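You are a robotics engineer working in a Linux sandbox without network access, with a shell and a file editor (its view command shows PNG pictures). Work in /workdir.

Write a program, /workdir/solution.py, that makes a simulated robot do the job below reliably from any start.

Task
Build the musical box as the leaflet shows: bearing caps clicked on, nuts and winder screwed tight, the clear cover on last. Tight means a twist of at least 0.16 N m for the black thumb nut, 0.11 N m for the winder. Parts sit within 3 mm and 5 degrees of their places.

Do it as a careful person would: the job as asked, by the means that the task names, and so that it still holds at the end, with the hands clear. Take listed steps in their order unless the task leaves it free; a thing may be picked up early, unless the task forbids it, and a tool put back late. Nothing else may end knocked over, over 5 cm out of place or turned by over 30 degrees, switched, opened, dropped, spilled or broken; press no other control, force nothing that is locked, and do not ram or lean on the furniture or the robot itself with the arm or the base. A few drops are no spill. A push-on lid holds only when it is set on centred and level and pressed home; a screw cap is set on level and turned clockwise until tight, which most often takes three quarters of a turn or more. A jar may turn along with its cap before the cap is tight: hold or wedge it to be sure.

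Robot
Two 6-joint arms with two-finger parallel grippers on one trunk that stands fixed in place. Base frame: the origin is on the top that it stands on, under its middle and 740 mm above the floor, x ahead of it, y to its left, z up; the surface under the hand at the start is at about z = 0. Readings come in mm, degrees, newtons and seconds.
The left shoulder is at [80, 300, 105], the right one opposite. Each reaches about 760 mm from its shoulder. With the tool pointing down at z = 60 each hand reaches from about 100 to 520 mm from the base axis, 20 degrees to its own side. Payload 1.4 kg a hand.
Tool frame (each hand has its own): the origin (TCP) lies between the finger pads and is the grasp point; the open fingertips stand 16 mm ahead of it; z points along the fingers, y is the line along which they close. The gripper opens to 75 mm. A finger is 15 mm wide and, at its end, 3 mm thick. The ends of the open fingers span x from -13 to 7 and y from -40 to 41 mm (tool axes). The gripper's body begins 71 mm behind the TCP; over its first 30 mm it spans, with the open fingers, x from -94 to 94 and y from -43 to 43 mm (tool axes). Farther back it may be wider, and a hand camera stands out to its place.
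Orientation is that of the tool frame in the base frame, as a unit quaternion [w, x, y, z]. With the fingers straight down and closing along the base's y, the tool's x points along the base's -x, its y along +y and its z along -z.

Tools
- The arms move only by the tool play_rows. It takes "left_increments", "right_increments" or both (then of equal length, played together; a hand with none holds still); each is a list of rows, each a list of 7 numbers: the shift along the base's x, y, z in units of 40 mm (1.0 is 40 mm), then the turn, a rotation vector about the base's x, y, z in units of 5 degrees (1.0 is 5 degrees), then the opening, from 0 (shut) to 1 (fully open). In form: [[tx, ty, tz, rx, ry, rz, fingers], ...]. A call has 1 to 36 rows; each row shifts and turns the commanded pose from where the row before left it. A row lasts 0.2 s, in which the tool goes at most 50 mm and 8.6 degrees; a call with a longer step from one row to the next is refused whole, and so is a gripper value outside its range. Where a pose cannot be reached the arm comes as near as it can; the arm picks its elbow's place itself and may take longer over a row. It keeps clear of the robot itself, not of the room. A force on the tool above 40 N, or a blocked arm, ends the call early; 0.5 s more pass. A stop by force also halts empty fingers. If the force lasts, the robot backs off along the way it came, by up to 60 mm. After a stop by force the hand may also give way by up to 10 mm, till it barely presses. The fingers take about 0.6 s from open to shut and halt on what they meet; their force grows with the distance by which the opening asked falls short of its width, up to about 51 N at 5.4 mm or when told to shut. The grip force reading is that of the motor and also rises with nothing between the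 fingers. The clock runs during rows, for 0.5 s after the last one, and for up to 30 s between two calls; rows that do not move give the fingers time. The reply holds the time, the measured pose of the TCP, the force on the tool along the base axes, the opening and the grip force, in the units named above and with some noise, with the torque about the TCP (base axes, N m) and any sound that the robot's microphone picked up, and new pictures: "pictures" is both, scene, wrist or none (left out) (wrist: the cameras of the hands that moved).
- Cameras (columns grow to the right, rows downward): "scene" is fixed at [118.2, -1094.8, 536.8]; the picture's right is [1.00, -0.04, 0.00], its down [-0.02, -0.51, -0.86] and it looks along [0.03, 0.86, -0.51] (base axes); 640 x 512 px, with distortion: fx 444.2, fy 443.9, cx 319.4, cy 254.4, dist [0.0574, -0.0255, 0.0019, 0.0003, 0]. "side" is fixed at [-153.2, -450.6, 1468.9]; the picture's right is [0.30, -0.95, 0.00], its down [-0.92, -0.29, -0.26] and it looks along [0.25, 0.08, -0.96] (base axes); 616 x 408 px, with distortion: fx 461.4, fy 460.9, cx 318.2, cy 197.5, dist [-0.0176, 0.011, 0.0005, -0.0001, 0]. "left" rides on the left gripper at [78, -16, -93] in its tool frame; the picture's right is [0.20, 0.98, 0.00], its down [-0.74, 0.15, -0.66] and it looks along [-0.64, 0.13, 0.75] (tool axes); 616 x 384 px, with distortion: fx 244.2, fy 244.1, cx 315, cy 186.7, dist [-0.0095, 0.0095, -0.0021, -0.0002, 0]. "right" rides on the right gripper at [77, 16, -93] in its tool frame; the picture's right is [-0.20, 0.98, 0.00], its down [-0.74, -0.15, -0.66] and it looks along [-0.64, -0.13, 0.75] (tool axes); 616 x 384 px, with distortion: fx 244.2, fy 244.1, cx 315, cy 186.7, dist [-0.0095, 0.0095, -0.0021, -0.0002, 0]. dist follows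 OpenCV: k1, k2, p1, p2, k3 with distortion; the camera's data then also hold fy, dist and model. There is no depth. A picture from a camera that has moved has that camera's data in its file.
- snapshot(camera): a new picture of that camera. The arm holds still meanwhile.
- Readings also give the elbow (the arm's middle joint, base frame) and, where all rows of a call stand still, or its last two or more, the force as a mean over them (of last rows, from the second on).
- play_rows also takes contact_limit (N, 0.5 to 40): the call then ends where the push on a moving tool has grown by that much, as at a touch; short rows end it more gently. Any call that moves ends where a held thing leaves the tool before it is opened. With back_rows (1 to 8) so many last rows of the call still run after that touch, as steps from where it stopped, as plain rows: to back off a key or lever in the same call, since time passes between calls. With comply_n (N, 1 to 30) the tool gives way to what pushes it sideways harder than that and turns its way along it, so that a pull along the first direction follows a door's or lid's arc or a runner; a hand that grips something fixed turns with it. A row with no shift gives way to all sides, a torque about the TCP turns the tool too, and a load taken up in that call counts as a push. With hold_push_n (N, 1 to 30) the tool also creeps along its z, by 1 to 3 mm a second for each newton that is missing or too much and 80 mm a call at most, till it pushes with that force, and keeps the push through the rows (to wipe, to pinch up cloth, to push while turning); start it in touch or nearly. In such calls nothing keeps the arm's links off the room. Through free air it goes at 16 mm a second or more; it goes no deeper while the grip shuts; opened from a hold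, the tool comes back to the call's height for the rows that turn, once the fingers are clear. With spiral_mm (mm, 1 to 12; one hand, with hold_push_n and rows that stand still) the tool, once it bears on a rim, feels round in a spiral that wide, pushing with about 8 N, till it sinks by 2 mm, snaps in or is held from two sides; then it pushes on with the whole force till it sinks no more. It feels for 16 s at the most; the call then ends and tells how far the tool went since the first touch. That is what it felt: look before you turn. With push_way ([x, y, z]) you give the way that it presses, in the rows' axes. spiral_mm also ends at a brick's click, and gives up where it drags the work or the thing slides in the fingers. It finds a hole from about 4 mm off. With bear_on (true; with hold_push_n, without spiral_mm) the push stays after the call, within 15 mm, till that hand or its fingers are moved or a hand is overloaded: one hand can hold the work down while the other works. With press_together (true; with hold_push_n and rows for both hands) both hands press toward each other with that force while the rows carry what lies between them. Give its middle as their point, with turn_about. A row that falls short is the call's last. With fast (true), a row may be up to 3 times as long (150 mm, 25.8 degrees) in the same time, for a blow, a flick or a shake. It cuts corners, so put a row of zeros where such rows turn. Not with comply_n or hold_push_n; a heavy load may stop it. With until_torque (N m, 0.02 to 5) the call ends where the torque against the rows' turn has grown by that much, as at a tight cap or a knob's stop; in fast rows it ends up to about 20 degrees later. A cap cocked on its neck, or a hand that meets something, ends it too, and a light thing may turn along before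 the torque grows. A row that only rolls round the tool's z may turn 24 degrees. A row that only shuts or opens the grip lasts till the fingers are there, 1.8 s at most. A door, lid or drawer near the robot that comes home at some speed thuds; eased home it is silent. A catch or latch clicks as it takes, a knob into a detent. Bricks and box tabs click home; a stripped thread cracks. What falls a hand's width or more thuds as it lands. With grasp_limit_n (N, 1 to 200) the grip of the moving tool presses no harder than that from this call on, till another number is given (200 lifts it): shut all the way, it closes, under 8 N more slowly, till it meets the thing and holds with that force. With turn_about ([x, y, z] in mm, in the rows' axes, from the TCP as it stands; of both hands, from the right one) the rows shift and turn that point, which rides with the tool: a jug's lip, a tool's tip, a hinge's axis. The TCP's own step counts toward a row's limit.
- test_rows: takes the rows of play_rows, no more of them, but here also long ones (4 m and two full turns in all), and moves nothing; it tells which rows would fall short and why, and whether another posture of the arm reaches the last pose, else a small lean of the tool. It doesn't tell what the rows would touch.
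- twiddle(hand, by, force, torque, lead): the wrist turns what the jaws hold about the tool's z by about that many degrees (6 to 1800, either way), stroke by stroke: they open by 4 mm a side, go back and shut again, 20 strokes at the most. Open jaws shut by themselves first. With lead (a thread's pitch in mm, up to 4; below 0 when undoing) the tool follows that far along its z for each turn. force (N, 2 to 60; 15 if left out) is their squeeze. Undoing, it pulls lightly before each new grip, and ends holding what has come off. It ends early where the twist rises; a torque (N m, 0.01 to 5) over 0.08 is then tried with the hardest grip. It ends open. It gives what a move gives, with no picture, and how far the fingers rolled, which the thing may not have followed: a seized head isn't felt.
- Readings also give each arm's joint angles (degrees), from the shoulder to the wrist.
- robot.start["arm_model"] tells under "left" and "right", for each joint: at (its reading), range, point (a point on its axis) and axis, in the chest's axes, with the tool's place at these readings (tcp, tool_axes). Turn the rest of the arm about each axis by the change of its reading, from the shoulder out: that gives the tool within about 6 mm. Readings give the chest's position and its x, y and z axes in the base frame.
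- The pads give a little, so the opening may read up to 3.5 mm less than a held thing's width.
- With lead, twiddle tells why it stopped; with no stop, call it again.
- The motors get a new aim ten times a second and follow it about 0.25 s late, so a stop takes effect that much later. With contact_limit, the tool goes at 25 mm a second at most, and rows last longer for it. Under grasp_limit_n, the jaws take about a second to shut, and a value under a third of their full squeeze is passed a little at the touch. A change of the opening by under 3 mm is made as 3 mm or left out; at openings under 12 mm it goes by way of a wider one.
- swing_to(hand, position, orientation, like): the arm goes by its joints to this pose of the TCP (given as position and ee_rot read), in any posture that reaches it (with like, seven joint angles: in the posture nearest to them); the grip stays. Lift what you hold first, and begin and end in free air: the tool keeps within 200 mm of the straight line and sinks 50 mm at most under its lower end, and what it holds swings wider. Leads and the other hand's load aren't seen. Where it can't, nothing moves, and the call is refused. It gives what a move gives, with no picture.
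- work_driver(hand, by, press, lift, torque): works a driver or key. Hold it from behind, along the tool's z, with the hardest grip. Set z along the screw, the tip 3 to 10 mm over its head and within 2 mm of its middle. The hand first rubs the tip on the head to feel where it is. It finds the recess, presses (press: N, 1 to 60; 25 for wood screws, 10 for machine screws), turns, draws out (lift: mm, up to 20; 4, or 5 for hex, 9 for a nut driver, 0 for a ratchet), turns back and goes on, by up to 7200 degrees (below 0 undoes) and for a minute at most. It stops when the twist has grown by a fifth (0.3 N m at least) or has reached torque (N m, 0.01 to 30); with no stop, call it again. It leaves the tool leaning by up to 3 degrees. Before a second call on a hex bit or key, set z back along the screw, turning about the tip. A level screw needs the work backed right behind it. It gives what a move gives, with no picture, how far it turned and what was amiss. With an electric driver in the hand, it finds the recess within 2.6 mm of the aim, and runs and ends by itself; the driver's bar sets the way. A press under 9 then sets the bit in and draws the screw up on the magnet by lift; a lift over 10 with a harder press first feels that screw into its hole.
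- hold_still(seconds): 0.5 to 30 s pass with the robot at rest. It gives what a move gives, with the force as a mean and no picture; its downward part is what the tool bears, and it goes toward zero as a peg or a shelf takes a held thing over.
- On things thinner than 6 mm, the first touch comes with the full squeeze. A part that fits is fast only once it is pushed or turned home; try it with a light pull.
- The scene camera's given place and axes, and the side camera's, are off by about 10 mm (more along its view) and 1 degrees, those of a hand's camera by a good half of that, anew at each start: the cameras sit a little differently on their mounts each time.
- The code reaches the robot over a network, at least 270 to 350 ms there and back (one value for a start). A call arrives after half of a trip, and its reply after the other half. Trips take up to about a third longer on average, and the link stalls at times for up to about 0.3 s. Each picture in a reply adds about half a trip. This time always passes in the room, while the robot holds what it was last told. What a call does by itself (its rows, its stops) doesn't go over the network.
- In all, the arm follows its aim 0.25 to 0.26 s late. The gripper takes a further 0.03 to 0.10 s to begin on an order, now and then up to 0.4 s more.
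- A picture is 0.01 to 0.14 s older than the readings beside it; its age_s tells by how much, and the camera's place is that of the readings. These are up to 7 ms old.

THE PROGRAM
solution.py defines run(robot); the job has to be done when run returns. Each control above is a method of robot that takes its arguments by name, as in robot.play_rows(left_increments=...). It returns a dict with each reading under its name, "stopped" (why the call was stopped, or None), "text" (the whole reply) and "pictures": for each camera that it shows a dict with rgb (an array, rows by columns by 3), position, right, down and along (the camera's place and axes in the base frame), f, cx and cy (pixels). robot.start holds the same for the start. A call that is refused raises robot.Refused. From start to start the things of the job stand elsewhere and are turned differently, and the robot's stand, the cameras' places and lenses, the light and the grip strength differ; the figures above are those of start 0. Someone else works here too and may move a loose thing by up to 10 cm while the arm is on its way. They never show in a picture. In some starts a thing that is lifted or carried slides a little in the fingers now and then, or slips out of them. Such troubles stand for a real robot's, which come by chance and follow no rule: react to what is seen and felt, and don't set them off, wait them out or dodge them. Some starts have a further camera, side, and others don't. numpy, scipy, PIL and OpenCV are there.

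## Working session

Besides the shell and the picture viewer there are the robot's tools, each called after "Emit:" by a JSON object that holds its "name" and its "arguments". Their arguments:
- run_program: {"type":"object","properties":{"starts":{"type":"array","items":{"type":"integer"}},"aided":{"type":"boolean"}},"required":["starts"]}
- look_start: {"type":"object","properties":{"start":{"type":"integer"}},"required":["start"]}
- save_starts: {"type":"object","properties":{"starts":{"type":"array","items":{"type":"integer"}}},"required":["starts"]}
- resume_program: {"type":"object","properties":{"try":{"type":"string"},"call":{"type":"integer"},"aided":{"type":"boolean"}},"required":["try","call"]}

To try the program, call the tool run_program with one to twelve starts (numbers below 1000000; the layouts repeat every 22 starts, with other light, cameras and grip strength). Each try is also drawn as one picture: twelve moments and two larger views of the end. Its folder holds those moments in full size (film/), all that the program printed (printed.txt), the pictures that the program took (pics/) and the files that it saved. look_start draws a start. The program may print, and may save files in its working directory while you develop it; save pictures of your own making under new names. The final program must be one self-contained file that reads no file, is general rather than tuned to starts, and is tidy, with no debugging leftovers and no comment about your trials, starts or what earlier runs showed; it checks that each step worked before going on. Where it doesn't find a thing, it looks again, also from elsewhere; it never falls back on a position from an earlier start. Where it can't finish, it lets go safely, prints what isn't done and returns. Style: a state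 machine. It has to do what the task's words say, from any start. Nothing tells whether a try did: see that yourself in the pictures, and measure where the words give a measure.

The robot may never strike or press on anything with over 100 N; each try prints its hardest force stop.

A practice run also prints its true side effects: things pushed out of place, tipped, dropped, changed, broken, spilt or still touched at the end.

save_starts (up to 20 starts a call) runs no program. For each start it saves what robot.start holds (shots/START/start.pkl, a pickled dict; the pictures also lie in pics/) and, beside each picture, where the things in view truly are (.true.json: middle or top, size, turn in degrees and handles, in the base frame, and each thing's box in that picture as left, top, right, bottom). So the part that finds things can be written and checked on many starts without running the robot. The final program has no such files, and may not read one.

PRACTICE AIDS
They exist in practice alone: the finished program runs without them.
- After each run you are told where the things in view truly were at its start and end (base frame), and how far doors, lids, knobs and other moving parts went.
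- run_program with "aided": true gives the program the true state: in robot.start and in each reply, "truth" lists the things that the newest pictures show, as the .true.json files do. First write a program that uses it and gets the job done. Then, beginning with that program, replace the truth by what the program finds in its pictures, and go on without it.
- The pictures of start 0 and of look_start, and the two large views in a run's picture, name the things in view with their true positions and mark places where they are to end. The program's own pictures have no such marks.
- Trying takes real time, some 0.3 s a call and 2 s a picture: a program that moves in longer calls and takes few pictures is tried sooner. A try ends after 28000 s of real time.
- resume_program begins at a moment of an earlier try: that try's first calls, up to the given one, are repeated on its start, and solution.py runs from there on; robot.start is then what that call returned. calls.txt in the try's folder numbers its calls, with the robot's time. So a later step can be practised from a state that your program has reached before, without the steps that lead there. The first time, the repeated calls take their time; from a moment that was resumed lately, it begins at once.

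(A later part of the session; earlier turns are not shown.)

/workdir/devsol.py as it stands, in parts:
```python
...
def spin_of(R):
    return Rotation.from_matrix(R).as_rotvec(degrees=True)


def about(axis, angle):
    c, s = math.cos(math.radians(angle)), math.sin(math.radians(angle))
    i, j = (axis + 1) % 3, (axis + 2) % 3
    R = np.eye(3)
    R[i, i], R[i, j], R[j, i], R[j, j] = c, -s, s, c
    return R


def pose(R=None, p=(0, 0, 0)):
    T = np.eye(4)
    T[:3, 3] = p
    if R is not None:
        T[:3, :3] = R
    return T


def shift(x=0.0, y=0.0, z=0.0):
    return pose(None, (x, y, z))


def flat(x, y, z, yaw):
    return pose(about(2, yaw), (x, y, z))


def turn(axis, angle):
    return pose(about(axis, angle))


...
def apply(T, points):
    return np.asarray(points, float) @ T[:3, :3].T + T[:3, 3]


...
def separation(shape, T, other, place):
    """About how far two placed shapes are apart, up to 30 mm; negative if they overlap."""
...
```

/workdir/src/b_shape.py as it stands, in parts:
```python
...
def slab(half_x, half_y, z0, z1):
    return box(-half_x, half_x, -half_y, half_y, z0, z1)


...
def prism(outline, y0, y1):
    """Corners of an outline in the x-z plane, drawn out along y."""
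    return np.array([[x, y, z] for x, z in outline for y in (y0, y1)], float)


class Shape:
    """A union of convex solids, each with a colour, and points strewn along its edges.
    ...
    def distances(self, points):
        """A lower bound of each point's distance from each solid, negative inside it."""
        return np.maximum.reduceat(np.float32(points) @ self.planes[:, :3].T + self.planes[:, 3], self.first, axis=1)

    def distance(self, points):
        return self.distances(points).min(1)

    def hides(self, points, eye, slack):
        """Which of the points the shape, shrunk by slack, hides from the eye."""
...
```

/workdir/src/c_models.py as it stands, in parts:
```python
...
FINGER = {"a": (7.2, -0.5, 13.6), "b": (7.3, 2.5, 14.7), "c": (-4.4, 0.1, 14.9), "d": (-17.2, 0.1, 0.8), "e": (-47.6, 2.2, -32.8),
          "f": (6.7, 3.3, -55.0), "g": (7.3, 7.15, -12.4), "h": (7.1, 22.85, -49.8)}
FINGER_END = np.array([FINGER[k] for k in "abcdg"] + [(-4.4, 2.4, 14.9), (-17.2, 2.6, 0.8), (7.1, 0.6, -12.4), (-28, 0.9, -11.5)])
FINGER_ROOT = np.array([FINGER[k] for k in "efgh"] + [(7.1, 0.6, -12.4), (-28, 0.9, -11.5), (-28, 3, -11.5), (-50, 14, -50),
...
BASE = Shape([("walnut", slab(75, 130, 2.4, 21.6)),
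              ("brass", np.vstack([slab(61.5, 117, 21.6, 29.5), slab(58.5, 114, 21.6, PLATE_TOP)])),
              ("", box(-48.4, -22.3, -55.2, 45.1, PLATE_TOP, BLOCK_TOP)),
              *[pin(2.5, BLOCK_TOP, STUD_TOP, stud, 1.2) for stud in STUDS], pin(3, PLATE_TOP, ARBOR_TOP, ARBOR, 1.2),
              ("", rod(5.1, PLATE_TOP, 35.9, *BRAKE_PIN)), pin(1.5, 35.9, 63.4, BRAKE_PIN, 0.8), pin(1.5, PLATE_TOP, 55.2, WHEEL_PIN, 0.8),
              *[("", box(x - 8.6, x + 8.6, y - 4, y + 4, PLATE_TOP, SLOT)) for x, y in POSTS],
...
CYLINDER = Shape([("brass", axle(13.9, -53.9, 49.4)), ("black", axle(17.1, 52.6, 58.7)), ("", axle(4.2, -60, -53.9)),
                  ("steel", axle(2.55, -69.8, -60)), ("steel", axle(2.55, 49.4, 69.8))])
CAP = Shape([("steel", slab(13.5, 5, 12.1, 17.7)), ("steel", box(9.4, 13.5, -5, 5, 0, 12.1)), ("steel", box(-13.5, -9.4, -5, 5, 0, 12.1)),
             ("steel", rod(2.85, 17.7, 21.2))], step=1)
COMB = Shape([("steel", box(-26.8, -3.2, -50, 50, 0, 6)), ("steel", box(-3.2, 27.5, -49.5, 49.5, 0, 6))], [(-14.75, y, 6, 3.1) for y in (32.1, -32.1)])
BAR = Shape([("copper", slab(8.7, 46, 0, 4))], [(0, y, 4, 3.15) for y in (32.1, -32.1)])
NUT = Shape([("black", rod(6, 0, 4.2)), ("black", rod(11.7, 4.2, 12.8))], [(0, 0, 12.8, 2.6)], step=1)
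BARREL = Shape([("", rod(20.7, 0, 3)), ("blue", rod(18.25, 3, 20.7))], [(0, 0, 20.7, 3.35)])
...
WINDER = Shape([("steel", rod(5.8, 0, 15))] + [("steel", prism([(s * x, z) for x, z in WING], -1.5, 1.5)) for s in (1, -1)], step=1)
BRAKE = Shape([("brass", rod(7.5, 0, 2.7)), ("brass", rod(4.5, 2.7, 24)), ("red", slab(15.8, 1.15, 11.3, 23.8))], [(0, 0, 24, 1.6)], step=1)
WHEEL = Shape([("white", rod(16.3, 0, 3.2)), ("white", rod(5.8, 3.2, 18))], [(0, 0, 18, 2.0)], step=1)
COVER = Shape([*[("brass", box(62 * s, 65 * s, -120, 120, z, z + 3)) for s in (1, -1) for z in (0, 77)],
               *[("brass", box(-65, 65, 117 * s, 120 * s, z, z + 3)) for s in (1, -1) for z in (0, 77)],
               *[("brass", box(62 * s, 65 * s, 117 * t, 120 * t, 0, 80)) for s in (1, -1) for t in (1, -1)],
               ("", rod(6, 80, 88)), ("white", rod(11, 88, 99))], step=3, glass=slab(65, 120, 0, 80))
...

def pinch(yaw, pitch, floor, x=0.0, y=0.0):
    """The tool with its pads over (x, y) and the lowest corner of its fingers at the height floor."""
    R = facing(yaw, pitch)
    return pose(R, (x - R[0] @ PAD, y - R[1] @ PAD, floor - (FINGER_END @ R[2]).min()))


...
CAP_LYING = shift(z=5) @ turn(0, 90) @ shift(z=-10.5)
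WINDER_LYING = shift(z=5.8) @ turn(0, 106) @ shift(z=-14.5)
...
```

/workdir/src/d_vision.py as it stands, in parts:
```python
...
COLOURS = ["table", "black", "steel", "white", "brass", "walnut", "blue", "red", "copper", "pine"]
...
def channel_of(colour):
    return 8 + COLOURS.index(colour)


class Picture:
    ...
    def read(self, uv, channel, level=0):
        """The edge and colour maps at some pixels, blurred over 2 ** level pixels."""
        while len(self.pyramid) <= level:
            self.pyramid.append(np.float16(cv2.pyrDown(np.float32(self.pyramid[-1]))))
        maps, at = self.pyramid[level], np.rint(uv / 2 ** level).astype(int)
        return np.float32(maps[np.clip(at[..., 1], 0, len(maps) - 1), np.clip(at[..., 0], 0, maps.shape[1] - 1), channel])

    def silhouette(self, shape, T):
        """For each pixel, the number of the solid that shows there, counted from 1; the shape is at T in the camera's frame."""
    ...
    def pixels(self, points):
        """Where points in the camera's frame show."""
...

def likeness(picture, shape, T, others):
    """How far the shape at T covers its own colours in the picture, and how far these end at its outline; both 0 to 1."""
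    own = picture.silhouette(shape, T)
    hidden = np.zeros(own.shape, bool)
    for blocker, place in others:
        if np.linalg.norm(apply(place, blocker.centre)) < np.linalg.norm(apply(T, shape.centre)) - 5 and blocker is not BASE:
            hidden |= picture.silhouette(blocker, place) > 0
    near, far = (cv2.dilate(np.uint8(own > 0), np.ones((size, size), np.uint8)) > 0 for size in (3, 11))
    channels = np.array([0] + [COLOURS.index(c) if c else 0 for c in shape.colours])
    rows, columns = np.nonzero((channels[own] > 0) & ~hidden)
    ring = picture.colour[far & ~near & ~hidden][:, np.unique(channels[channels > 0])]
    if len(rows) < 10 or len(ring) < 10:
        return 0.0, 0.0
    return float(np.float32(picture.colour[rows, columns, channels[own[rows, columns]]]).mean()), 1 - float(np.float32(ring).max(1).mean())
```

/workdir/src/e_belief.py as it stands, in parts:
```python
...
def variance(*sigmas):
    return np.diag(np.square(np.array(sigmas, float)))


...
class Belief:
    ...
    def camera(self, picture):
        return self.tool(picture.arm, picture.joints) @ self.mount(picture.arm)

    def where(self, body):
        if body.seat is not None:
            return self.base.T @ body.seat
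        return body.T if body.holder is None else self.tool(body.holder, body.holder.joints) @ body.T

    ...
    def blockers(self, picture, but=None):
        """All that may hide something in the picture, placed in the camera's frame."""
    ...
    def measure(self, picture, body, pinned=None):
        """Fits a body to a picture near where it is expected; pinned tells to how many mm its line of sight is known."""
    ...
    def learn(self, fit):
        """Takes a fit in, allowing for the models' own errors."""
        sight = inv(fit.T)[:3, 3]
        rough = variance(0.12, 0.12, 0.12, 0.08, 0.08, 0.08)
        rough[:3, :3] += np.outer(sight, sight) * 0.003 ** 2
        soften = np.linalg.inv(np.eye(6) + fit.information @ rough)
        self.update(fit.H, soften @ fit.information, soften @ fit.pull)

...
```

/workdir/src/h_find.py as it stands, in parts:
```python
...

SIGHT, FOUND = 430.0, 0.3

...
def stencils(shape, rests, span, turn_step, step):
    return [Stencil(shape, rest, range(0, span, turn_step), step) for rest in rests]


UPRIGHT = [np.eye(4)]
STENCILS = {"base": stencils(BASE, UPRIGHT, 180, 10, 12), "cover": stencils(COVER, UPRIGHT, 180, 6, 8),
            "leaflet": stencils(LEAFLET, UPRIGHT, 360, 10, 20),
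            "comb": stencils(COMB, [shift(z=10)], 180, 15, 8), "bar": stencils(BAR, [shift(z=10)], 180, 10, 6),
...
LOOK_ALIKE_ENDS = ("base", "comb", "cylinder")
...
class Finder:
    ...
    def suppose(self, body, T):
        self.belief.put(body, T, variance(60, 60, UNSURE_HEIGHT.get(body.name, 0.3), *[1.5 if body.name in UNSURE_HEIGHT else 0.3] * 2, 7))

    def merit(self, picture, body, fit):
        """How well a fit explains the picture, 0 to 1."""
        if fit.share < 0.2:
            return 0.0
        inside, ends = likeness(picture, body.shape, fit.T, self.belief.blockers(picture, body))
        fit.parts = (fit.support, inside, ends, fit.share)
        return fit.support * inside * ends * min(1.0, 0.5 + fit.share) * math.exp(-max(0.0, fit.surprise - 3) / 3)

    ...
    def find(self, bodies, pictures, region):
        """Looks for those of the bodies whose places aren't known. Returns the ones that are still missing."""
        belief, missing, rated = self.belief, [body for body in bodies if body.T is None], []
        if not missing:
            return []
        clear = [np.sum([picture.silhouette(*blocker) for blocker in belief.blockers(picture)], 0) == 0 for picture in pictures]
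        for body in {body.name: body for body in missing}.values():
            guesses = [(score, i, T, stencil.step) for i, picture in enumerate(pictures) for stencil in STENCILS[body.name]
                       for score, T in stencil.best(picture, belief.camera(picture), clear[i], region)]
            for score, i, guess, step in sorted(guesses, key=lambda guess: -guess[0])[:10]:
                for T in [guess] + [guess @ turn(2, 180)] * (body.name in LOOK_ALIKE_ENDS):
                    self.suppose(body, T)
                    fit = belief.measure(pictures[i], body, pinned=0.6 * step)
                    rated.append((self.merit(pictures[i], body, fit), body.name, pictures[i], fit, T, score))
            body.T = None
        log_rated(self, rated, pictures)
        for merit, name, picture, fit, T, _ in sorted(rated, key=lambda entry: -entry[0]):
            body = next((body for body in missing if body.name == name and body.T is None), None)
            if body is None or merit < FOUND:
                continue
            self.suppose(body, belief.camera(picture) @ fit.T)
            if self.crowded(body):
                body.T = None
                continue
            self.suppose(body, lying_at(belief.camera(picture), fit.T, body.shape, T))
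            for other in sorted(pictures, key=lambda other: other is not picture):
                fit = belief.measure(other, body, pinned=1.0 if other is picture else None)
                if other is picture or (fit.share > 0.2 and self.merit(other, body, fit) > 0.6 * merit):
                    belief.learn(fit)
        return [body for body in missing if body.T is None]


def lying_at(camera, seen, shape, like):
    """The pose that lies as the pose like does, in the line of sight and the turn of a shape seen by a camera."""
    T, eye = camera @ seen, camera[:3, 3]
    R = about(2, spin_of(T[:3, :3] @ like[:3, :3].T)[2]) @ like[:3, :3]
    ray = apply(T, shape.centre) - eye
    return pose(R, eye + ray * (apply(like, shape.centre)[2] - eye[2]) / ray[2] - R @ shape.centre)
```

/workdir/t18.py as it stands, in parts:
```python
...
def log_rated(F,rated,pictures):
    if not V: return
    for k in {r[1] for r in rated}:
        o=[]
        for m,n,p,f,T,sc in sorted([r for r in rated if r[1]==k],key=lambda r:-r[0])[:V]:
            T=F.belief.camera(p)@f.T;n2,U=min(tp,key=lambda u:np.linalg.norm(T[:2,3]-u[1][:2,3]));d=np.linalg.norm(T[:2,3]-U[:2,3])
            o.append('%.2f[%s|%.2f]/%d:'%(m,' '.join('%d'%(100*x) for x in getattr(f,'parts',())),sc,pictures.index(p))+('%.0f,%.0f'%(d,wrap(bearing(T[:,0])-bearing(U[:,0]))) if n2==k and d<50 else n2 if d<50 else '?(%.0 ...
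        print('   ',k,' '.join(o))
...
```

View /workdir/v/a.png

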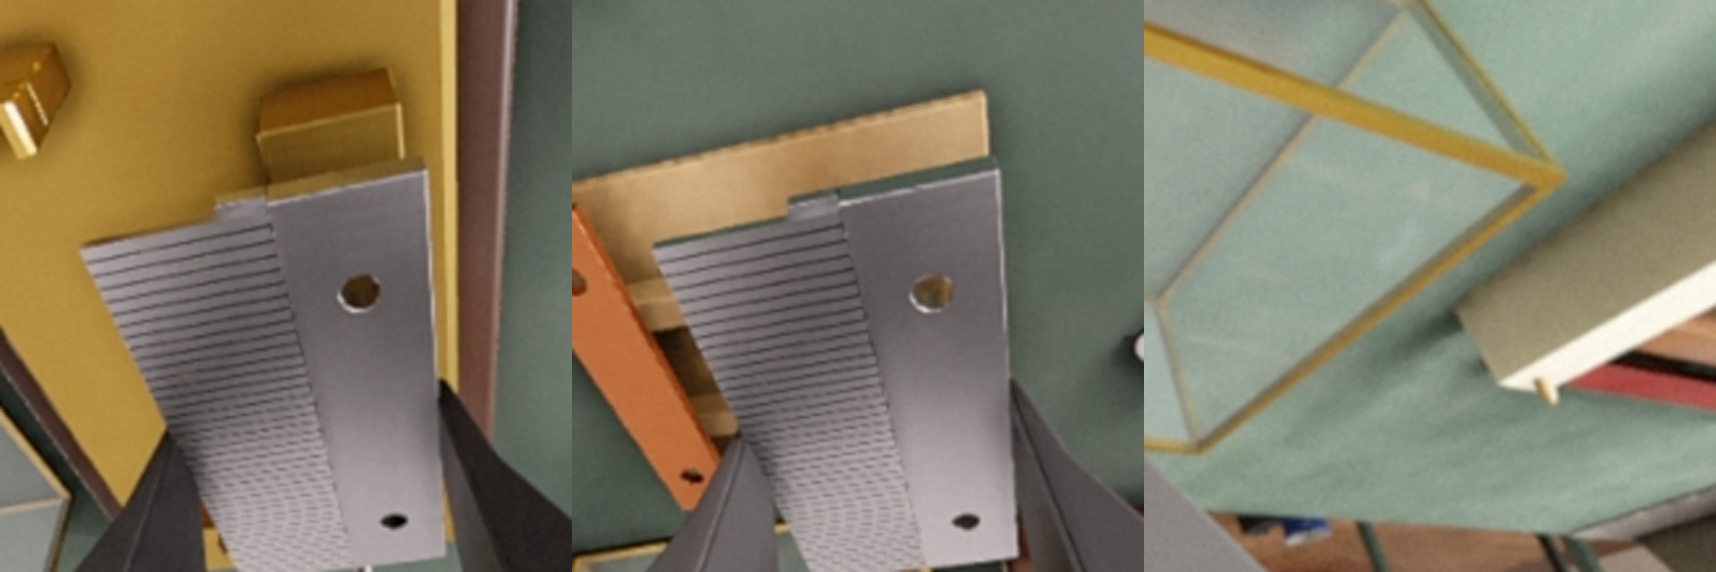

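```bash
cd /workdir; grep -n "^gap" runs/010_start8/log.txt; python3 - <<'E'
p='src/c_models.py';s=open(p).read()
a=s.index('COMB = Shape');b=s.index('BAR = Shape')
s=s[:a]+'''COMB = Shape([("steel", box(-26.8, -3.4, -50, 50, 0, 6)), ("steel", box(-3.4, 27.5, -49.4, 49.4, 4.4, 5.9))],
             [(-15, y, 6, 3.0) for y in (32.1, -32.1)])
'''+s[b:]
a=s.index('COVER = Shape');b=s.index('\n\ndef pinch')
s=s[:a]+'''COVER = Shape([*[("brass", box(61.7 * s, 65.3 * s, -120, 120, z, z + 2)) for s in (1, -1) for z in (0, 77.5)],
               *[("brass", box(-65.3, 65.3, 116.4 * s, 120 * s, z, z + 2)) for s in (1, -1) for z in (0, 77.5)],
               *[("brass", box(62 * s, 65.3 * s, 116.7 * t, 120 * t, 0, 79.5)) for s in (1, -1) for t in (1, -1)],
               ("", rod(7.5, 79.5, 88.6)), ("white", rod(11.3, 88.6, 99))], step=3, glass=slab(65, 120, 0, 79.5))
COMB_REST = Shape([("pine", slab(50.3, 45, 0, 3)), *[("pine", box(-50.3, 50.3, 14 * s, 22 * s, 3, 14)) for s in (1, -1)]], step=3)
CYLINDER_REST = Shape([("pine", slab(50.5, 22.6, 0, 3)),
                       *[("pine", box(35.7 * s, 45 * s, 12.6 * t, 20.5 * t, 3, 12.5)) for s in (1, -1) for t in (1, -1)]], step=3)
LEAFLET = Shape([("white", prism([(0, 0), (4, 0), (160, 263), (156, 265)], -210, 210))], step=8,
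                glass=prism([(0, 0), (193, 0), (156, 265)], -210, 210))
'''+s[b:]
s=s.replace('''FINGER_END = np.array([FINGER[k] for k in "abcdg"] + [(-4.4, 2.4, 14.9), (-17.2, 2.6, 0.8), (7.1, 0.6, -12.4), (-28, 0.9, -11.5)])''',
'''FINGER_END = np.array([FINGER[k] for k in "abcdg"] + [(-4.4, 2.4, 14.9), (-17.2, 2.6, 0.8), (7.1, 0.6, -12.4), (-28, 0.9, -11.5),
                                                      (5.5, 0, 16.7), (5.5, 2.5, 16.7), (-3, 0, 16.7), (-3, 2.4, 16.7)])''')
open(p,'w').write(s)
p='src/h_find.py';s=open(p).read()
s=s.replace('''            for score, i, guess, step in sorted(guesses, key=lambda guess: -guess[0])[:10]:
                for T in [guess] + [guess @ turn(2, 180)] * (body.name in LOOK_ALIKE_ENDS):
                    self.suppose(body, T)
                    fit = belief.measure(pictures[i], body, pinned=0.6 * step)
                    rated.append((self.merit(pictures[i], body, fit), body.name, pictures[i], fit, T, score))
''','''            guesses.sort(key=lambda guess: -guess[0])
            for score, i, guess, step in guesses[:3 + 3 * sum(other.name == body.name for other in missing) + 3 * (body.name == "winder")]:
                for T in [guess] + [guess @ turn(2, 180)] * (body.name in LOOK_ALIKE_ENDS):
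                    for pinned in (0.6 * step, 0.3 * step):
                        self.suppose(body, T)
                        fit = belief.measure(pictures[i], body, pinned)
                        T = lying_at(belief.camera(pictures[i]), fit.T, body.shape, T)
                        rated.append((self.merit(pictures[i], body, fit), body.name, pictures[i], fit, T, score))
                        if not 0.05 < rated[-1][0] < 0.5:
                            break
''')
s=s.replace("self.suppose(body, lying_at(belief.camera(picture), fit.T, body.shape, T))","self.suppose(body, lying_at(belief.camera(picture), fit.T, body.shape, T))")
s=s.replace("merit < FOUND","merit < FOUND.get(name, 0.25)").replace("SIGHT, FOUND = 430.0, 0.3","SIGHT, FOUND = 430.0, {'leaflet': 0.12, 'cover': 0.15}")
s=s.replace('''"leaflet": stencils(LEAFLET, UPRIGHT, 360, 10, 20)''','''"leaflet": stencils(LEAFLET_FOOT, UPRIGHT, 360, 10, 16)''')
s=s.replace('''UPRIGHT = [np.eye(4)]''','''UPRIGHT, LEAFLET_FOOT = [np.eye(4)], Shape([("white", prism([(0, 0), (4, 0), (57, 88), (53, 90)], -210, 210))], step=20)''')
open(p,'w').write(s)
E
(MODS=abcdefgh python3 t18.py 0 1 2 3 4 5 > v/o1.txt &  MODS=abcdefgh python3 t18.py 9 10 13 14 20 21 > v/o2.txt; wait); cat v/o1.txt v/o2.txt
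```

```text
22:gap 8.0 width 9
60:gap 10.8 width 11.6
98:gap 23.0 width 22
start 0
   ['10', '1', '14', '7', '28'] base:0,0,0 leaflet:MISSING cover:78,0,-90!!! comb:1,-0,0 bar:1,-1,0 cylinder:3,1,-0 barrel:3,0,0 comb rest:8,0,-90!!! cylinder rest:(220,-402,90) brake:1,0,1 wheel:1,0,0 nut:2,1,0 nut:2,1,0 winder:2,1,-2 cap:2,0,-3 cap:3,0,-3
start 1
   ['7', '1', '12', '5', '21'] base:0,0,0 leaflet:MISSING cover:3,-0,0 comb:2,-0,1 bar:2,-1,1 cylinder:0,-1,0 barrel:3,-1,0 comb rest:2,-0,0 cylinder rest:(106,-75,107) brake:3,-1,0 wheel:3,-1,0 nut:3,-1,0 nut:3,-1,0 winder:3,-1,2 cap:2,-0,0 cap:1,-0,1
start 2
   ['10', '2', '16', '6', '25'] base:0,0,0 leaflet:MISSING cover:MISSING comb:1,1,1 bar:1,-0,0 cylinder:1,-0,-1 barrel:1,1,0 comb rest:2,0,0 cylinder rest:(219,-242,100) brake:2,0,1 wheel:3,1,0 nut:2,1,0 nut:2,0,0 winder:27,1,-114!!! cap:5,1,-0 cap:5,1,1
start 3
   ['6', '1', '13', '6', '24'] base:0,0,0 leaflet:MISSING cover:MISSING comb:3,1,0 bar:2,-1,0 cylinder:2,2,-0 barrel:3,1,0 comb rest:MISSING cylinder rest:(219,-101,90) brake:3,1,-0 wheel:3,0,0 nut:2,1,0 nut:3,1,0 winder:23,0,-105!!! cap:4,1,-1 cap:4,1,-1
start 4
   ['9', '2', '14', '5', '22'] base:0,0,0 leaflet:MISSING cover:MISSING comb:2,-1,0 bar:2,-1,1 cylinder:2,0,1 barrel:2,-0,0 comb rest:MISSING cylinder rest:(214,-70,93) brake:2,0,-1 wheel:2,-0,0 nut:3,-0,0 nut:2,-0,0 winder:3,-0,2 cap:3,-0,-0 cap:4,-0,-1
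start 5
   ['9', '1', '14', '6', '20'] base:0,0,0 leaflet:MISSING cover:81,-0,-88!!! comb:1,1,-0 bar:0,1,0 cylinder:2,1,0 barrel:1,1,0 comb rest:0,1,0 cylinder rest:(219,-401,90) brake:1,1,-0 wheel:2,1,0 nut:1,1,0 nut:3,1,0 winder:1,0,2 cap:2,1,0 cap:2,1,1
start 9
   ['8', '2', '14', '6', '23'] base:0,0,0 leaflet:288,1,-0!!! cover:MISSING comb:1,1,-0 bar:1,1,-0 cylinder:2,1,0 barrel:2,1,0 comb rest:2,2,-0 cylinder rest:(234,-125,93) brake:2,2,-0 wheel:1,-0,0 nut:3,2,0 nut:1,-0,0 winder:3,2,-1 cap:1,-0,-2 cap:1,-0,-2
start 10
   ['7', '2', '13', '5', '21'] base:0,0,0 leaflet:MISSING cover:MISSING comb:3,2,-0 bar:2,0,0 cylinder:2,-0,-0 barrel:2,0,0 comb rest:2,1,0 cylinder rest:(274,-456,90) brake:2,0,0 wheel:3,1,0 nut:2,0,0 nut:3,1,0 winder:29,1,119!!! cap:2,0,0 cap:2,0,1
start 13
   ['8', '2', '14', '6', '21'] base:0,0,0 leaflet:MISSING cover:MISSING comb:2,0,0 bar:2,-1,0 cylinder:MISSING barrel:3,-0,0 comb rest:2,-0,0 cylinder rest:(178,-100,94) brake:2,-0,-0 wheel:2,-0,0 nut:3,-0,0 nut:3,-0,0 winder:30,-0,127!!! cap:3,-0,0 cap:3,-0,-2
start 14
   ['9', '1', '15', '7', '31'] base:0,0,0 leaflet:MISSING cover:1,-0,-0 comb:1,0,-0 bar:2,-0,-1 cylinder:2,2,-0 barrel:2,0,0 comb rest:1,0,-0 cylinder rest:(219,-302,90) brake:2,1,-0 wheel:2,0,0 nut:1,0,0 nut:1,0,0 winder:2,1,0 cap:2,1,-0 cap:2,1,-0
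start 20
   ['9', '2', '15', '7', '25'] base:0,0,0 leaflet:206,0,-25!!! cover:3,0,-0 comb:2,0,0 bar:2,-0,0 cylinder:2,-2,3 barrel:2,-0,0 comb rest:2,-0,0 cylinder rest:(99,-97,110) brake:2,-0,-0 wheel:3,-0,0 nut:2,-0,0 nut:2,-0,0 winder:1,0,-1 cap:3,-0,0 cap:4,-0,-0
start 21
   ['8', '2', '13', '7', '26'] base:0,0,0 leaflet:57,0,-89!!! cover:MISSING comb:MISSING bar:MISSING cylinder:1,-1,1 barrel:3,-1,0 comb rest:MISSING cylinder rest:(83,-138,60) brake:MISSING wheel:2,-1,0 nut:1,-1,0 nut:1,-1,0 winder:2,-1,0 cap:2,-1,0 cap:2,-1,1
```

```bash
cd /workdir; cat > src/h_find.py <<'E'


# ---------------------------------------------------------------- finding things

SIGHT = 430.0


class Stencil:
    """Points inside a thing as it lies, with their colours, and points just beside it: a quick test of many places.

    thin is for a thing of lines that are narrower than the step between the places."""

    def __init__(self, shape, rest, yaws, step, thin=False):
        self.rest, self.yaws, self.step, self.thin = rest, np.array(yaws), step, thin
        random, corners = np.random.default_rng(0), apply(rest, shape.corners)
        self.top, self.radius = corners[:, 2].max(), shape.radius
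        heights = np.linspace(0, self.top, 12)[:, None]
        inside = {}
        for k, solid in enumerate(shape.solids):
            points = random.uniform(solid.min(0), np.minimum(solid.max(0), (999, 999, 100)), (4000, 3))
            points = points[shape.distances(points)[:, k] < 0][:300]
            covers = shape.distances((points[:, None] + heights[1:] * rest[2, :3]).reshape(-1, 3))[:, :len(shape.solids)] < 0
            free = ~np.delete(covers, k, 1).reshape(len(points), -1).any(1)
            area = free.mean() * np.prod(np.sort(np.ptp(solid, axis=0))[1:])
            inside.setdefault(shape.colours[k], []).extend(points[free][:math.ceil(3 * area / step ** 2)])
        most = max(len(points) for colour, points in inside.items() if colour)
        self.inside = {channel_of(colour): apply(rest, random.permutation(points)[:40 if shape.radius > 100 else 20])
                       for colour, points in inside.items() if colour and len(points) > 0.35 * most}
        self.middle = np.vstack(list(self.inside.values()))[:, 2].mean()
        points = random.uniform(corners.min(0) - 3 * step, corners.max(0) + 3 * step, (900, 3)) * (1, 1, 0)
        gaps = shape.distance(apply(inv(rest), points[:, None] + heights * Z).reshape(-1, 3)).reshape(900, 12).min(1) / step - thin
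        self.beside = points[(gaps > 0.7) & (gaps < 2)][:60 if shape.radius > 100 else 24]

    def best(self, picture, camera, clear, region):
        """The likeliest poses in a picture, with their scores.

        clear marks the pixels that show nothing known; region tells which places on the table come into question."""
        view, eye = inv(camera), camera[:3, 3]
        along = np.arange(-SIGHT, SIGHT, self.step)
        places = np.stack(np.meshgrid(along + eye[0], along + eye[1], [0.0]), -1).reshape(-1, 3)
        places = places[(np.linalg.norm(places - eye, axis=1) < SIGHT + self.radius / 2) & region(places)]
        middles = apply(view, places + self.middle * Z)
        places, uv = (v[middles[:, 2] > 30] for v in (places, picture.pixels(middles)))
        level, wide = (int(np.clip(math.log2(size / 2), 0, 6)) for size in (self.step * (1 + 2 * self.thin), self.radius))
        tint = np.max([picture.read(uv, channel, wide) for channel in self.inside], 0)
        places = places[picture.inside(uv, -self.radius) & (tint > 0.03) & (picture.read(uv, channel_of("table"), min(wide + 2, 6)) > 0.05)]

        def share(points, channels, unseen, gain=1):
            uv = picture.pixels(apply(view, points))
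            at = np.clip(np.rint(uv).astype(int), 0, (picture.width - 1, picture.height - 1))
            shown = picture.inside(uv, 0) & clear[at[..., 1], at[..., 0]]
            value = np.minimum(1, gain * np.max([picture.read(uv, channel, level) for channel in channels], 0))
            return np.where(shown, value, 0.3 * unseen).sum(1) / np.where(shown, 1, 0.3).sum(1)

        score, yaws, gain = np.zeros(len(places)), np.zeros(len(places)), 4 if self.thin else 1
        for yaw in self.yaws:
            R = about(2, yaw)
            own = np.prod([share(places[:, None] + points @ R.T, [channel], 0, gain) for channel, points in self.inside.items()], 0)
            own **= 1 / len(self.inside)
            index = np.nonzero(own > np.maximum(score, 0.1))[0]
            beside = places[index, None] + self.beside @ R.T
            beside[..., 2] = self.top * ((places[index] - eye) @ R @ self.beside.T > 0)
            own = own[index] * (1 - share(beside, list(self.inside), 0.5, gain)) * (0.5 + 0.5 * share(beside, [channel_of("table")], 0.5))
            better = own > score[index]
            score[index[better]], yaws[index[better]] = own[better], yaw
        found = []
        while len(found) < 4 and score.max(initial=0) > 0.05:
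            i = np.argmax(score)
            found.append((float(score[i]), flat(*places[i], yaws[i]) @ self.rest))
            score[np.linalg.norm(places - places[i], axis=1) < min(self.radius, 60)] = 0
        return found


class Looks:
    """How to find one kind of thing.

    alike are turns at which it looks much the same from afar, heights tells how unsure its height is, least is the merit it needs."""

    def __init__(self, shape, rests, yaws, step, alike=(), heights=0.0, least=0.25, thin=False):
        self.shape, self.alike, self.least = shape, (0, *alike), least
        self.spread = variance(60, 60, *((heights, 1.5, 1.5) if heights else (0.3, 0.3, 0.3)), 7)
        self.stencils = [Stencil(shape, rest, yaws, step, thin) for rest in rests]


UPRIGHT = [np.eye(4)]
LOOKS = {"base": Looks(BASE, UPRIGHT, range(0, 180, 10), 12, [180]),
         "leaflet": Looks(LEAFLET, UPRIGHT, range(-60, 61, 10), 16, least=0.15),
         "cover": Looks(COVER, UPRIGHT, range(0, 180, 6), 8, least=0.15, thin=True),
         "comb": Looks(COMB, [shift(z=10)], range(0, 180, 15), 8, [180], 7),
         "bar": Looks(BAR, [shift(z=10)], range(0, 180, 10), 6, [], 7),
         "cylinder": Looks(CYLINDER, [shift(z=17.5)], range(0, 180, 10), 8, [180], 2.5),
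         "barrel": Looks(BARREL, UPRIGHT, [0], 4),
         "comb rest": Looks(COMB_REST, UPRIGHT, range(0, 90, 10), 7, [90], least=0.15),
         "cylinder rest": Looks(CYLINDER_REST, UPRIGHT, range(0, 180, 10), 7, least=0.2),
         "brake": Looks(BRAKE, UPRIGHT, range(0, 180, 15), 3, least=0.2),
         "wheel": Looks(WHEEL, UPRIGHT, [0], 3),
         "nut": Looks(NUT, UPRIGHT, [0], 3),
         "winder": Looks(WINDER, [WINDER_LYING], range(0, 360, 24), 3, [120, 240]),
         "cap": Looks(CAP, [CAP_LYING], range(0, 360, 20), 2.5)}


class Finder:
    """Looks for things in pictures and enters them in the belief."""

    def __init__(self, belief):
        self.belief = belief

    def merit(self, picture, body, fit, on_table=True):
        """How well a fit explains the picture, 0 to 1."""
        if fit.share < 0.15 or fit.support < 0.15:
            return 0.0
        inside, ends, table = likeness(picture, body.shape, fit.T, self.belief.blockers(picture, body))
        fit.parts = (fit.support, inside, ends, fit.share)
        doubt = math.exp(-max(0.0, fit.surprise - 3) / 3) * (min(1.0, table / 0.12) if on_table else 1)
        return fit.support * inside * ends * min(1.0, 0.5 + fit.share) * doubt

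    def crowded(self, body):
        return any(other is not body and other.T is not None and other.holder is None
                   and separation(body.shape, body.T, other.shape, self.belief.where(other)) < -5 for other in self.belief.bodies)

    def rate(self, body, picture, T, step):
        """Settles a guess on a picture. Returns its merit and the pose."""
        looks, best = LOOKS[body.name], (0.0, T)
        for pinned in (0.6 * step, 0.3 * step):
            self.belief.put(body, T, looks.spread)
            fit = self.belief.measure(picture, body, pinned)
            T, merit = lying_at(self.belief.camera(picture), fit.T, body.shape, T), self.merit(picture, body, fit)
            best = (merit, T) if merit > best[0] else best
            if not 0.04 < merit < 0.4:
                break
        body.T = None
        self.last = fit
        return best

    def find(self, bodies, pictures, region):
        """Looks for those of the bodies whose places aren't known."""
        belief, missing, rated = self.belief, [body for body in bodies if body.T is None], []
        if not missing:
            return
        clear = [np.max([picture.silhouette(*blocker) for blocker in belief.blockers(picture)], 0) == 0 for picture in pictures]
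        for body in {body.name: body for body in missing}.values():
            looks, twins = LOOKS[body.name], sum(other.name == body.name for other in missing)
            guesses = [(score, picture, T, stencil.step) for picture, mask in zip(pictures, clear) for stencil in looks.stencils
                       for score, T in stencil.best(picture, belief.camera(picture), mask, region)]
            guesses.sort(key=lambda guess: -guess[0])
            sure = 0
            for score, picture, guess, step in guesses[:6 + 4 * twins]:
                middle = shift(*apply(guess, body.shape.centre))
                for angle in looks.alike:
                    rated.append((*self.rate(body, picture, middle @ turn(2, angle) @ inv(middle) @ guess, step), body.name, picture, self.last, score))
                sure += max(entry[0] for entry in rated[-len(looks.alike):]) > 0.45
                if sure >= 4 * twins - 2:
                    break
        log_rated(self, rated, pictures)
        for merit, T, name, picture, *_ in sorted(rated, key=lambda entry: -entry[0]):
            body = next((body for body in missing if body.name == name and body.T is None), None)
            if body is not None and merit > LOOKS[name].least:
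                belief.put(body, T, LOOKS[name].spread)
                if self.crowded(body):
                    body.T = None
                else:
                    self.refine(body, picture, pictures, merit)

    def refine(self, body, first, pictures, merit):
        """Measures a newly found body in the picture that it was found in, and then in the others."""
        self.belief.learn(self.belief.measure(first, body, 1.0))
        for picture in sorted(pictures, key=lambda picture: np.abs(picture.joints - first.joints).max())[1:]:
            if np.linalg.norm(self.belief.camera(picture)[:3, 3] - body.T[:3, 3]) < SIGHT + body.shape.radius / 2:
                fit = self.belief.measure(picture, body)
                if self.merit(picture, body, fit) > 0.6 * merit:
                    self.belief.learn(fit)


def lying_at(camera, seen, shape, like):
    """The pose that lies as the pose like does, in the line of sight and the turn of a shape seen by a camera."""
    T, eye = camera @ seen, camera[:3, 3]
    R = about(2, spin_of(T[:3, :3] @ like[:3, :3].T)[2]) @ like[:3, :3]
    anchor = shape.centre * (shape.radius < 100)
    ray = apply(T, anchor) - eye
    return pose(R, eye + ray * (apply(like, anchor)[2] - eye[2]) / ray[2] - R @ anchor)
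E
python3 - <<'E'
p='/workdir/src/d_vision.py';s=open(p).read()
a=s.index('def likeness')
s=s[:a]+'''def likeness(picture, shape, T, others):
    """How far the shape at T covers its own colours, how far these end at its outline, and how much table shows round it."""
    own = picture.silhouette(shape, T)
    hidden, away = np.zeros(own.shape, bool), np.linalg.norm(apply(T, shape.centre))
    for blocker, place in others:
        towards = apply(place, blocker.corners)
        if np.linalg.norm(towards, axis=1).min() < away + shape.radius and blocker is not BASE:
            cover = picture.silhouette(blocker, place) > 0
            hidden |= cover & ((own == 0) | blocker.hides(apply(inv(place) @ T, [shape.centre]), inv(place)[:3, 3], -3.0)[0]
                               | (np.linalg.norm(towards.mean(0)) < away))
    near, far = (cv2.dilate(np.uint8(own > 0), np.ones((size, size), np.uint8)) > 0 for size in (3, 11))
    channels = np.array([0] + [COLOURS.index(c) if c else 0 for c in shape.colours])
    rows, columns = np.nonzero((channels[own] > 0) & ~hidden)
    ring = np.float32(picture.colour[far & ~near & ~hidden])
    if len(rows) < 10 or len(ring) < 10:
        return 0.0, 0.0, 0.0
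    inside = np.float32(picture.colour[rows, columns, channels[own[rows, columns]]]).mean()
    return float(inside), 1 - float(ring[:, np.unique(channels[channels > 0])].max(1).mean()), float(ring[:, 0].mean())
'''
open(p,'w').write(s)
p='/workdir/src/c_models.py';s=open(p).read()
s=s.replace('LEAFLET = Shape([("white"','LEAFLET = Shape([("steel"')
open(p,'w').write(s)
p='/workdir/t18.py';s=open(p).read()
s=s.replace('''    for k in {r[1] for r in rated}:
        o=[]
        for m,n,p,f,T,sc in sorted([r for r in rated if r[1]==k],key=lambda r:-r[0])[:V]:
            T=F.belief.camera(p)@f.T;n2''','''    for k in {r[2] for r in rated}:
        o=[]
        if os.environ.get('K') and k not in os.environ['K'].split(','): continue
        for m,T,n,p,f,sc in sorted([r for r in rated if r[2]==k],key=lambda r:-r[0])[:V]:
            n2''').replace("if n2==k and d<50","if n2==k and d<150")
open(p,'w').write(s)
E
export V=3 K="leaflet,cover"; (MODS=abcdefgh python3 t18.py 0 1 2 3 4 5 > v/o1.txt &  MODS=abcdefgh python3 t18.py 9 10 13 14 20 21 > v/o2.txt; wait); cat v/o1.txt v/o2.txt | sed 's/ [a-z ]*:[0-3],-\?[0-2],-\?[0-3]\b//g'
```

```text
start 0
    leaflet 0.47[86 83 99 15|0.48]/8:nut 0.46[79 84 99 19|0.45]/1:nut 0.42[81 83 94 15|0.46]/8:?(510,-526)
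    cover 0.38[67 68 92 62|0.47]/7:14,-0 0.37[60 62 99 67|0.31]/6:14,-0 0.30[61 57 84 57|0.32]/2:14,-1
   ['15', '3', '16', '8', '25'] cylinder rest:(219,-401,90) cap:4,0,-3
start 1
    leaflet 0.28[57 70 98 19|0.49]/6:?(519,-259) 0.27[54 71 99 19|0.47]/6:73,0 0.16[41 78 68 22|0.47]/3:?(519,-229)
    cover 0.30[68 56 78 46|0.44]/5:11,0 0.09[36 38 73 33|0.27]/6:58,-179 0.08[31 32 80 64|0.27]/4:?(263,86)
   ['2', '2', '12', '7', '19'] leaflet:206,-1,-0!!! cover:4,-0,0 cylinder rest:(106,-75,107)
start 2
    leaflet 0.42[80 80 98 16|0.51]/6:50,-1 0.39[79 79 74 33|0.57]/7:6,-0 0.39[79 79 74 33|0.54]/7:6,0
    cover 0.28[60 49 99 64|0.32]/6:1,-0 0.21[61 41 83 47|0.30]/2:6,180 0.19[55 48 96 25|0.32]/7:76,88
   ['5', '3', '16', '6', '17'] cylinder rest:(219,-242,100)
start 3
    leaflet 0.46[75 85 98 22|0.45]/7:wheel 0.30[61 73 95 20|0.47]/6:wheel 0.17[40 82 67 24|0.45]/3:?(520,-238)
    cover 0.11[35 57 55 45|0.34]/5:83,89 0.07[31 47 56 29|0.29]/6:62,-180 0.06[28 57 49 29|0.32]/6:?(335,100)
   ['3', '3', '14', '6', '20'] leaflet:57,1,-0!!! cover:MISSING cylinder rest:(219,-101,90) cap:4,0,-3
start 4
    leaflet 0.43[83 82 79 28|0.54]/2:10,0 0.36[82 81 63 34|0.47]/6:15,0 0.29[58 74 99 17|0.48]/6:?(517,-224)
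    cover 0.07[26 38 66 60|0.30]/3:?(244,3) 0.05[27 22 75 57|0.37]/5:18,168 0.04[25 19 85 72|0.30]/2:?(384,-42)
   ['5', '2', '11', '6', '16'] leaflet:4,0,0 cover:MISSING cylinder rest:(214,-71,93) cap:4,-0,2
start 5
    leaflet 0.30[59 76 82 21|0.45]/8:?(532,-534) 0.28[48 77 99 25|0.46]/6:?(387,-183) 0.27[45 74 97 30|0.47]/6:?(386,-141)
    cover 0.33[65 59 84 70|0.33]/7:2,1 0.04[31 19 73 81|0.31]/3:72,-1 0.04[25 19 80 58|0.32]/2:?(400,-396)
   ['4', '2', '14', '7', '23'] leaflet:179,2,-0!!! comb rest:257,0,-81!!! cylinder rest:(219,-401,90)
start 9
    leaflet 0.49[85 84 94 21|0.52]/6:23,1 0.42[76 82 100 17|0.51]/6:57,0 0.42[75 81 99 17|0.50]/6:?(547,-196)
    cover 0.10[37 62 51 34|0.31]/6:?(226,57) 0.09[31 51 57 64|0.32]/6:?(334,147) 0.08[30 47 59 63|0.33]/6:?(334,94)
   ['11', '4', '14', '6', '19'] leaflet:4,2,-0 cover:MISSING comb rest:12,1,0!!! cylinder rest:(235,-124,94)
start 10
    leaflet 0.45[85 90 85 17|0.56]/7:11,0 0.38[66 88 87 23|0.50]/7:44,0 0.35[68 78 97 17|0.51]/6:?(516,-267)
    cover 0.11[31 63 57 43|0.32]/6:?(244,21) 0.06[25 38 62 54|0.27]/4:?(295,33) 0.05[34 27 71 18|0.30]/3:?(20,-212)
   ['3', '3', '12', '6', '19'] leaflet:4,1,-0 cover:MISSING cylinder:5,-3,7 cylinder rest:(368,-152,89) wheel:4,1,0
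start 13
    leaflet 0.28[61 67 99 17|0.45]/6:?(476,-238) 0.14[43 55 71 32|0.43]/4:?(415,39) 0.12[30 82 55 32|0.47]/3:?(542,-271)
    cover 0.39[69 59 96 47|0.42]/6:12,1 0.12[37 66 53 41|0.33]/6:base 0.08[26 49 62 54|0.35]/6:82,-177
   ['4', '3', '16', '6', '16'] leaflet:122,0,-0!!! cylinder:MISSING cylinder rest:(177,-101,95)
start 14
    leaflet 0.24[59 64 94 15|0.43]/8:?(514,-428) 0.19[48 88 53 30|0.44]/7:?(685,-569) 0.09[35 66 52 20|0.51]/2:?(441,-182)
    cover 0.21[62 44 75 74|0.35]/2:22,1 0.12[32 50 73 51|0.35]/6:base 0.11[39 53 54 49|0.34]/2:base
   ['7', '3', '16', '6', '20'] comb rest:9,1,90!!! cylinder rest:(219,-301,90)
start 20
    leaflet 0.50[86 85 99 16|0.52]/6:?(518,-254) 0.50[86 85 99 16|0.47]/6:6,1 0.40[80 87 74 25|0.53]/7:8,0
    cover 0.35[63 66 95 35|0.31]/7:8,-0 0.32[66 60 80 52|0.35]/5:14,0 0.27[65 55 98 32|0.35]/6:10,1
   ['3', '3', '14', '8', '20'] cylinder:2,-3,3 cylinder rest:(99,-97,110) cap:6,-0,-2
start 21
    leaflet 0.54[86 88 97 22|0.61]/7:7,-1 0.34[55 82 84 35|0.53]/7:bar 0.13[26 66 76 48|0.57]/2:72,-53
    cover 0.41[64 66 98 66|0.38]/6:6,-0 0.28[64 55 78 57|0.32]/5:8,-0 0.19[64 41 96 23|0.30]/2:85,89
   ['4', '3', '15', '8', '22'] cylinder rest:(83,-137,60)
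```

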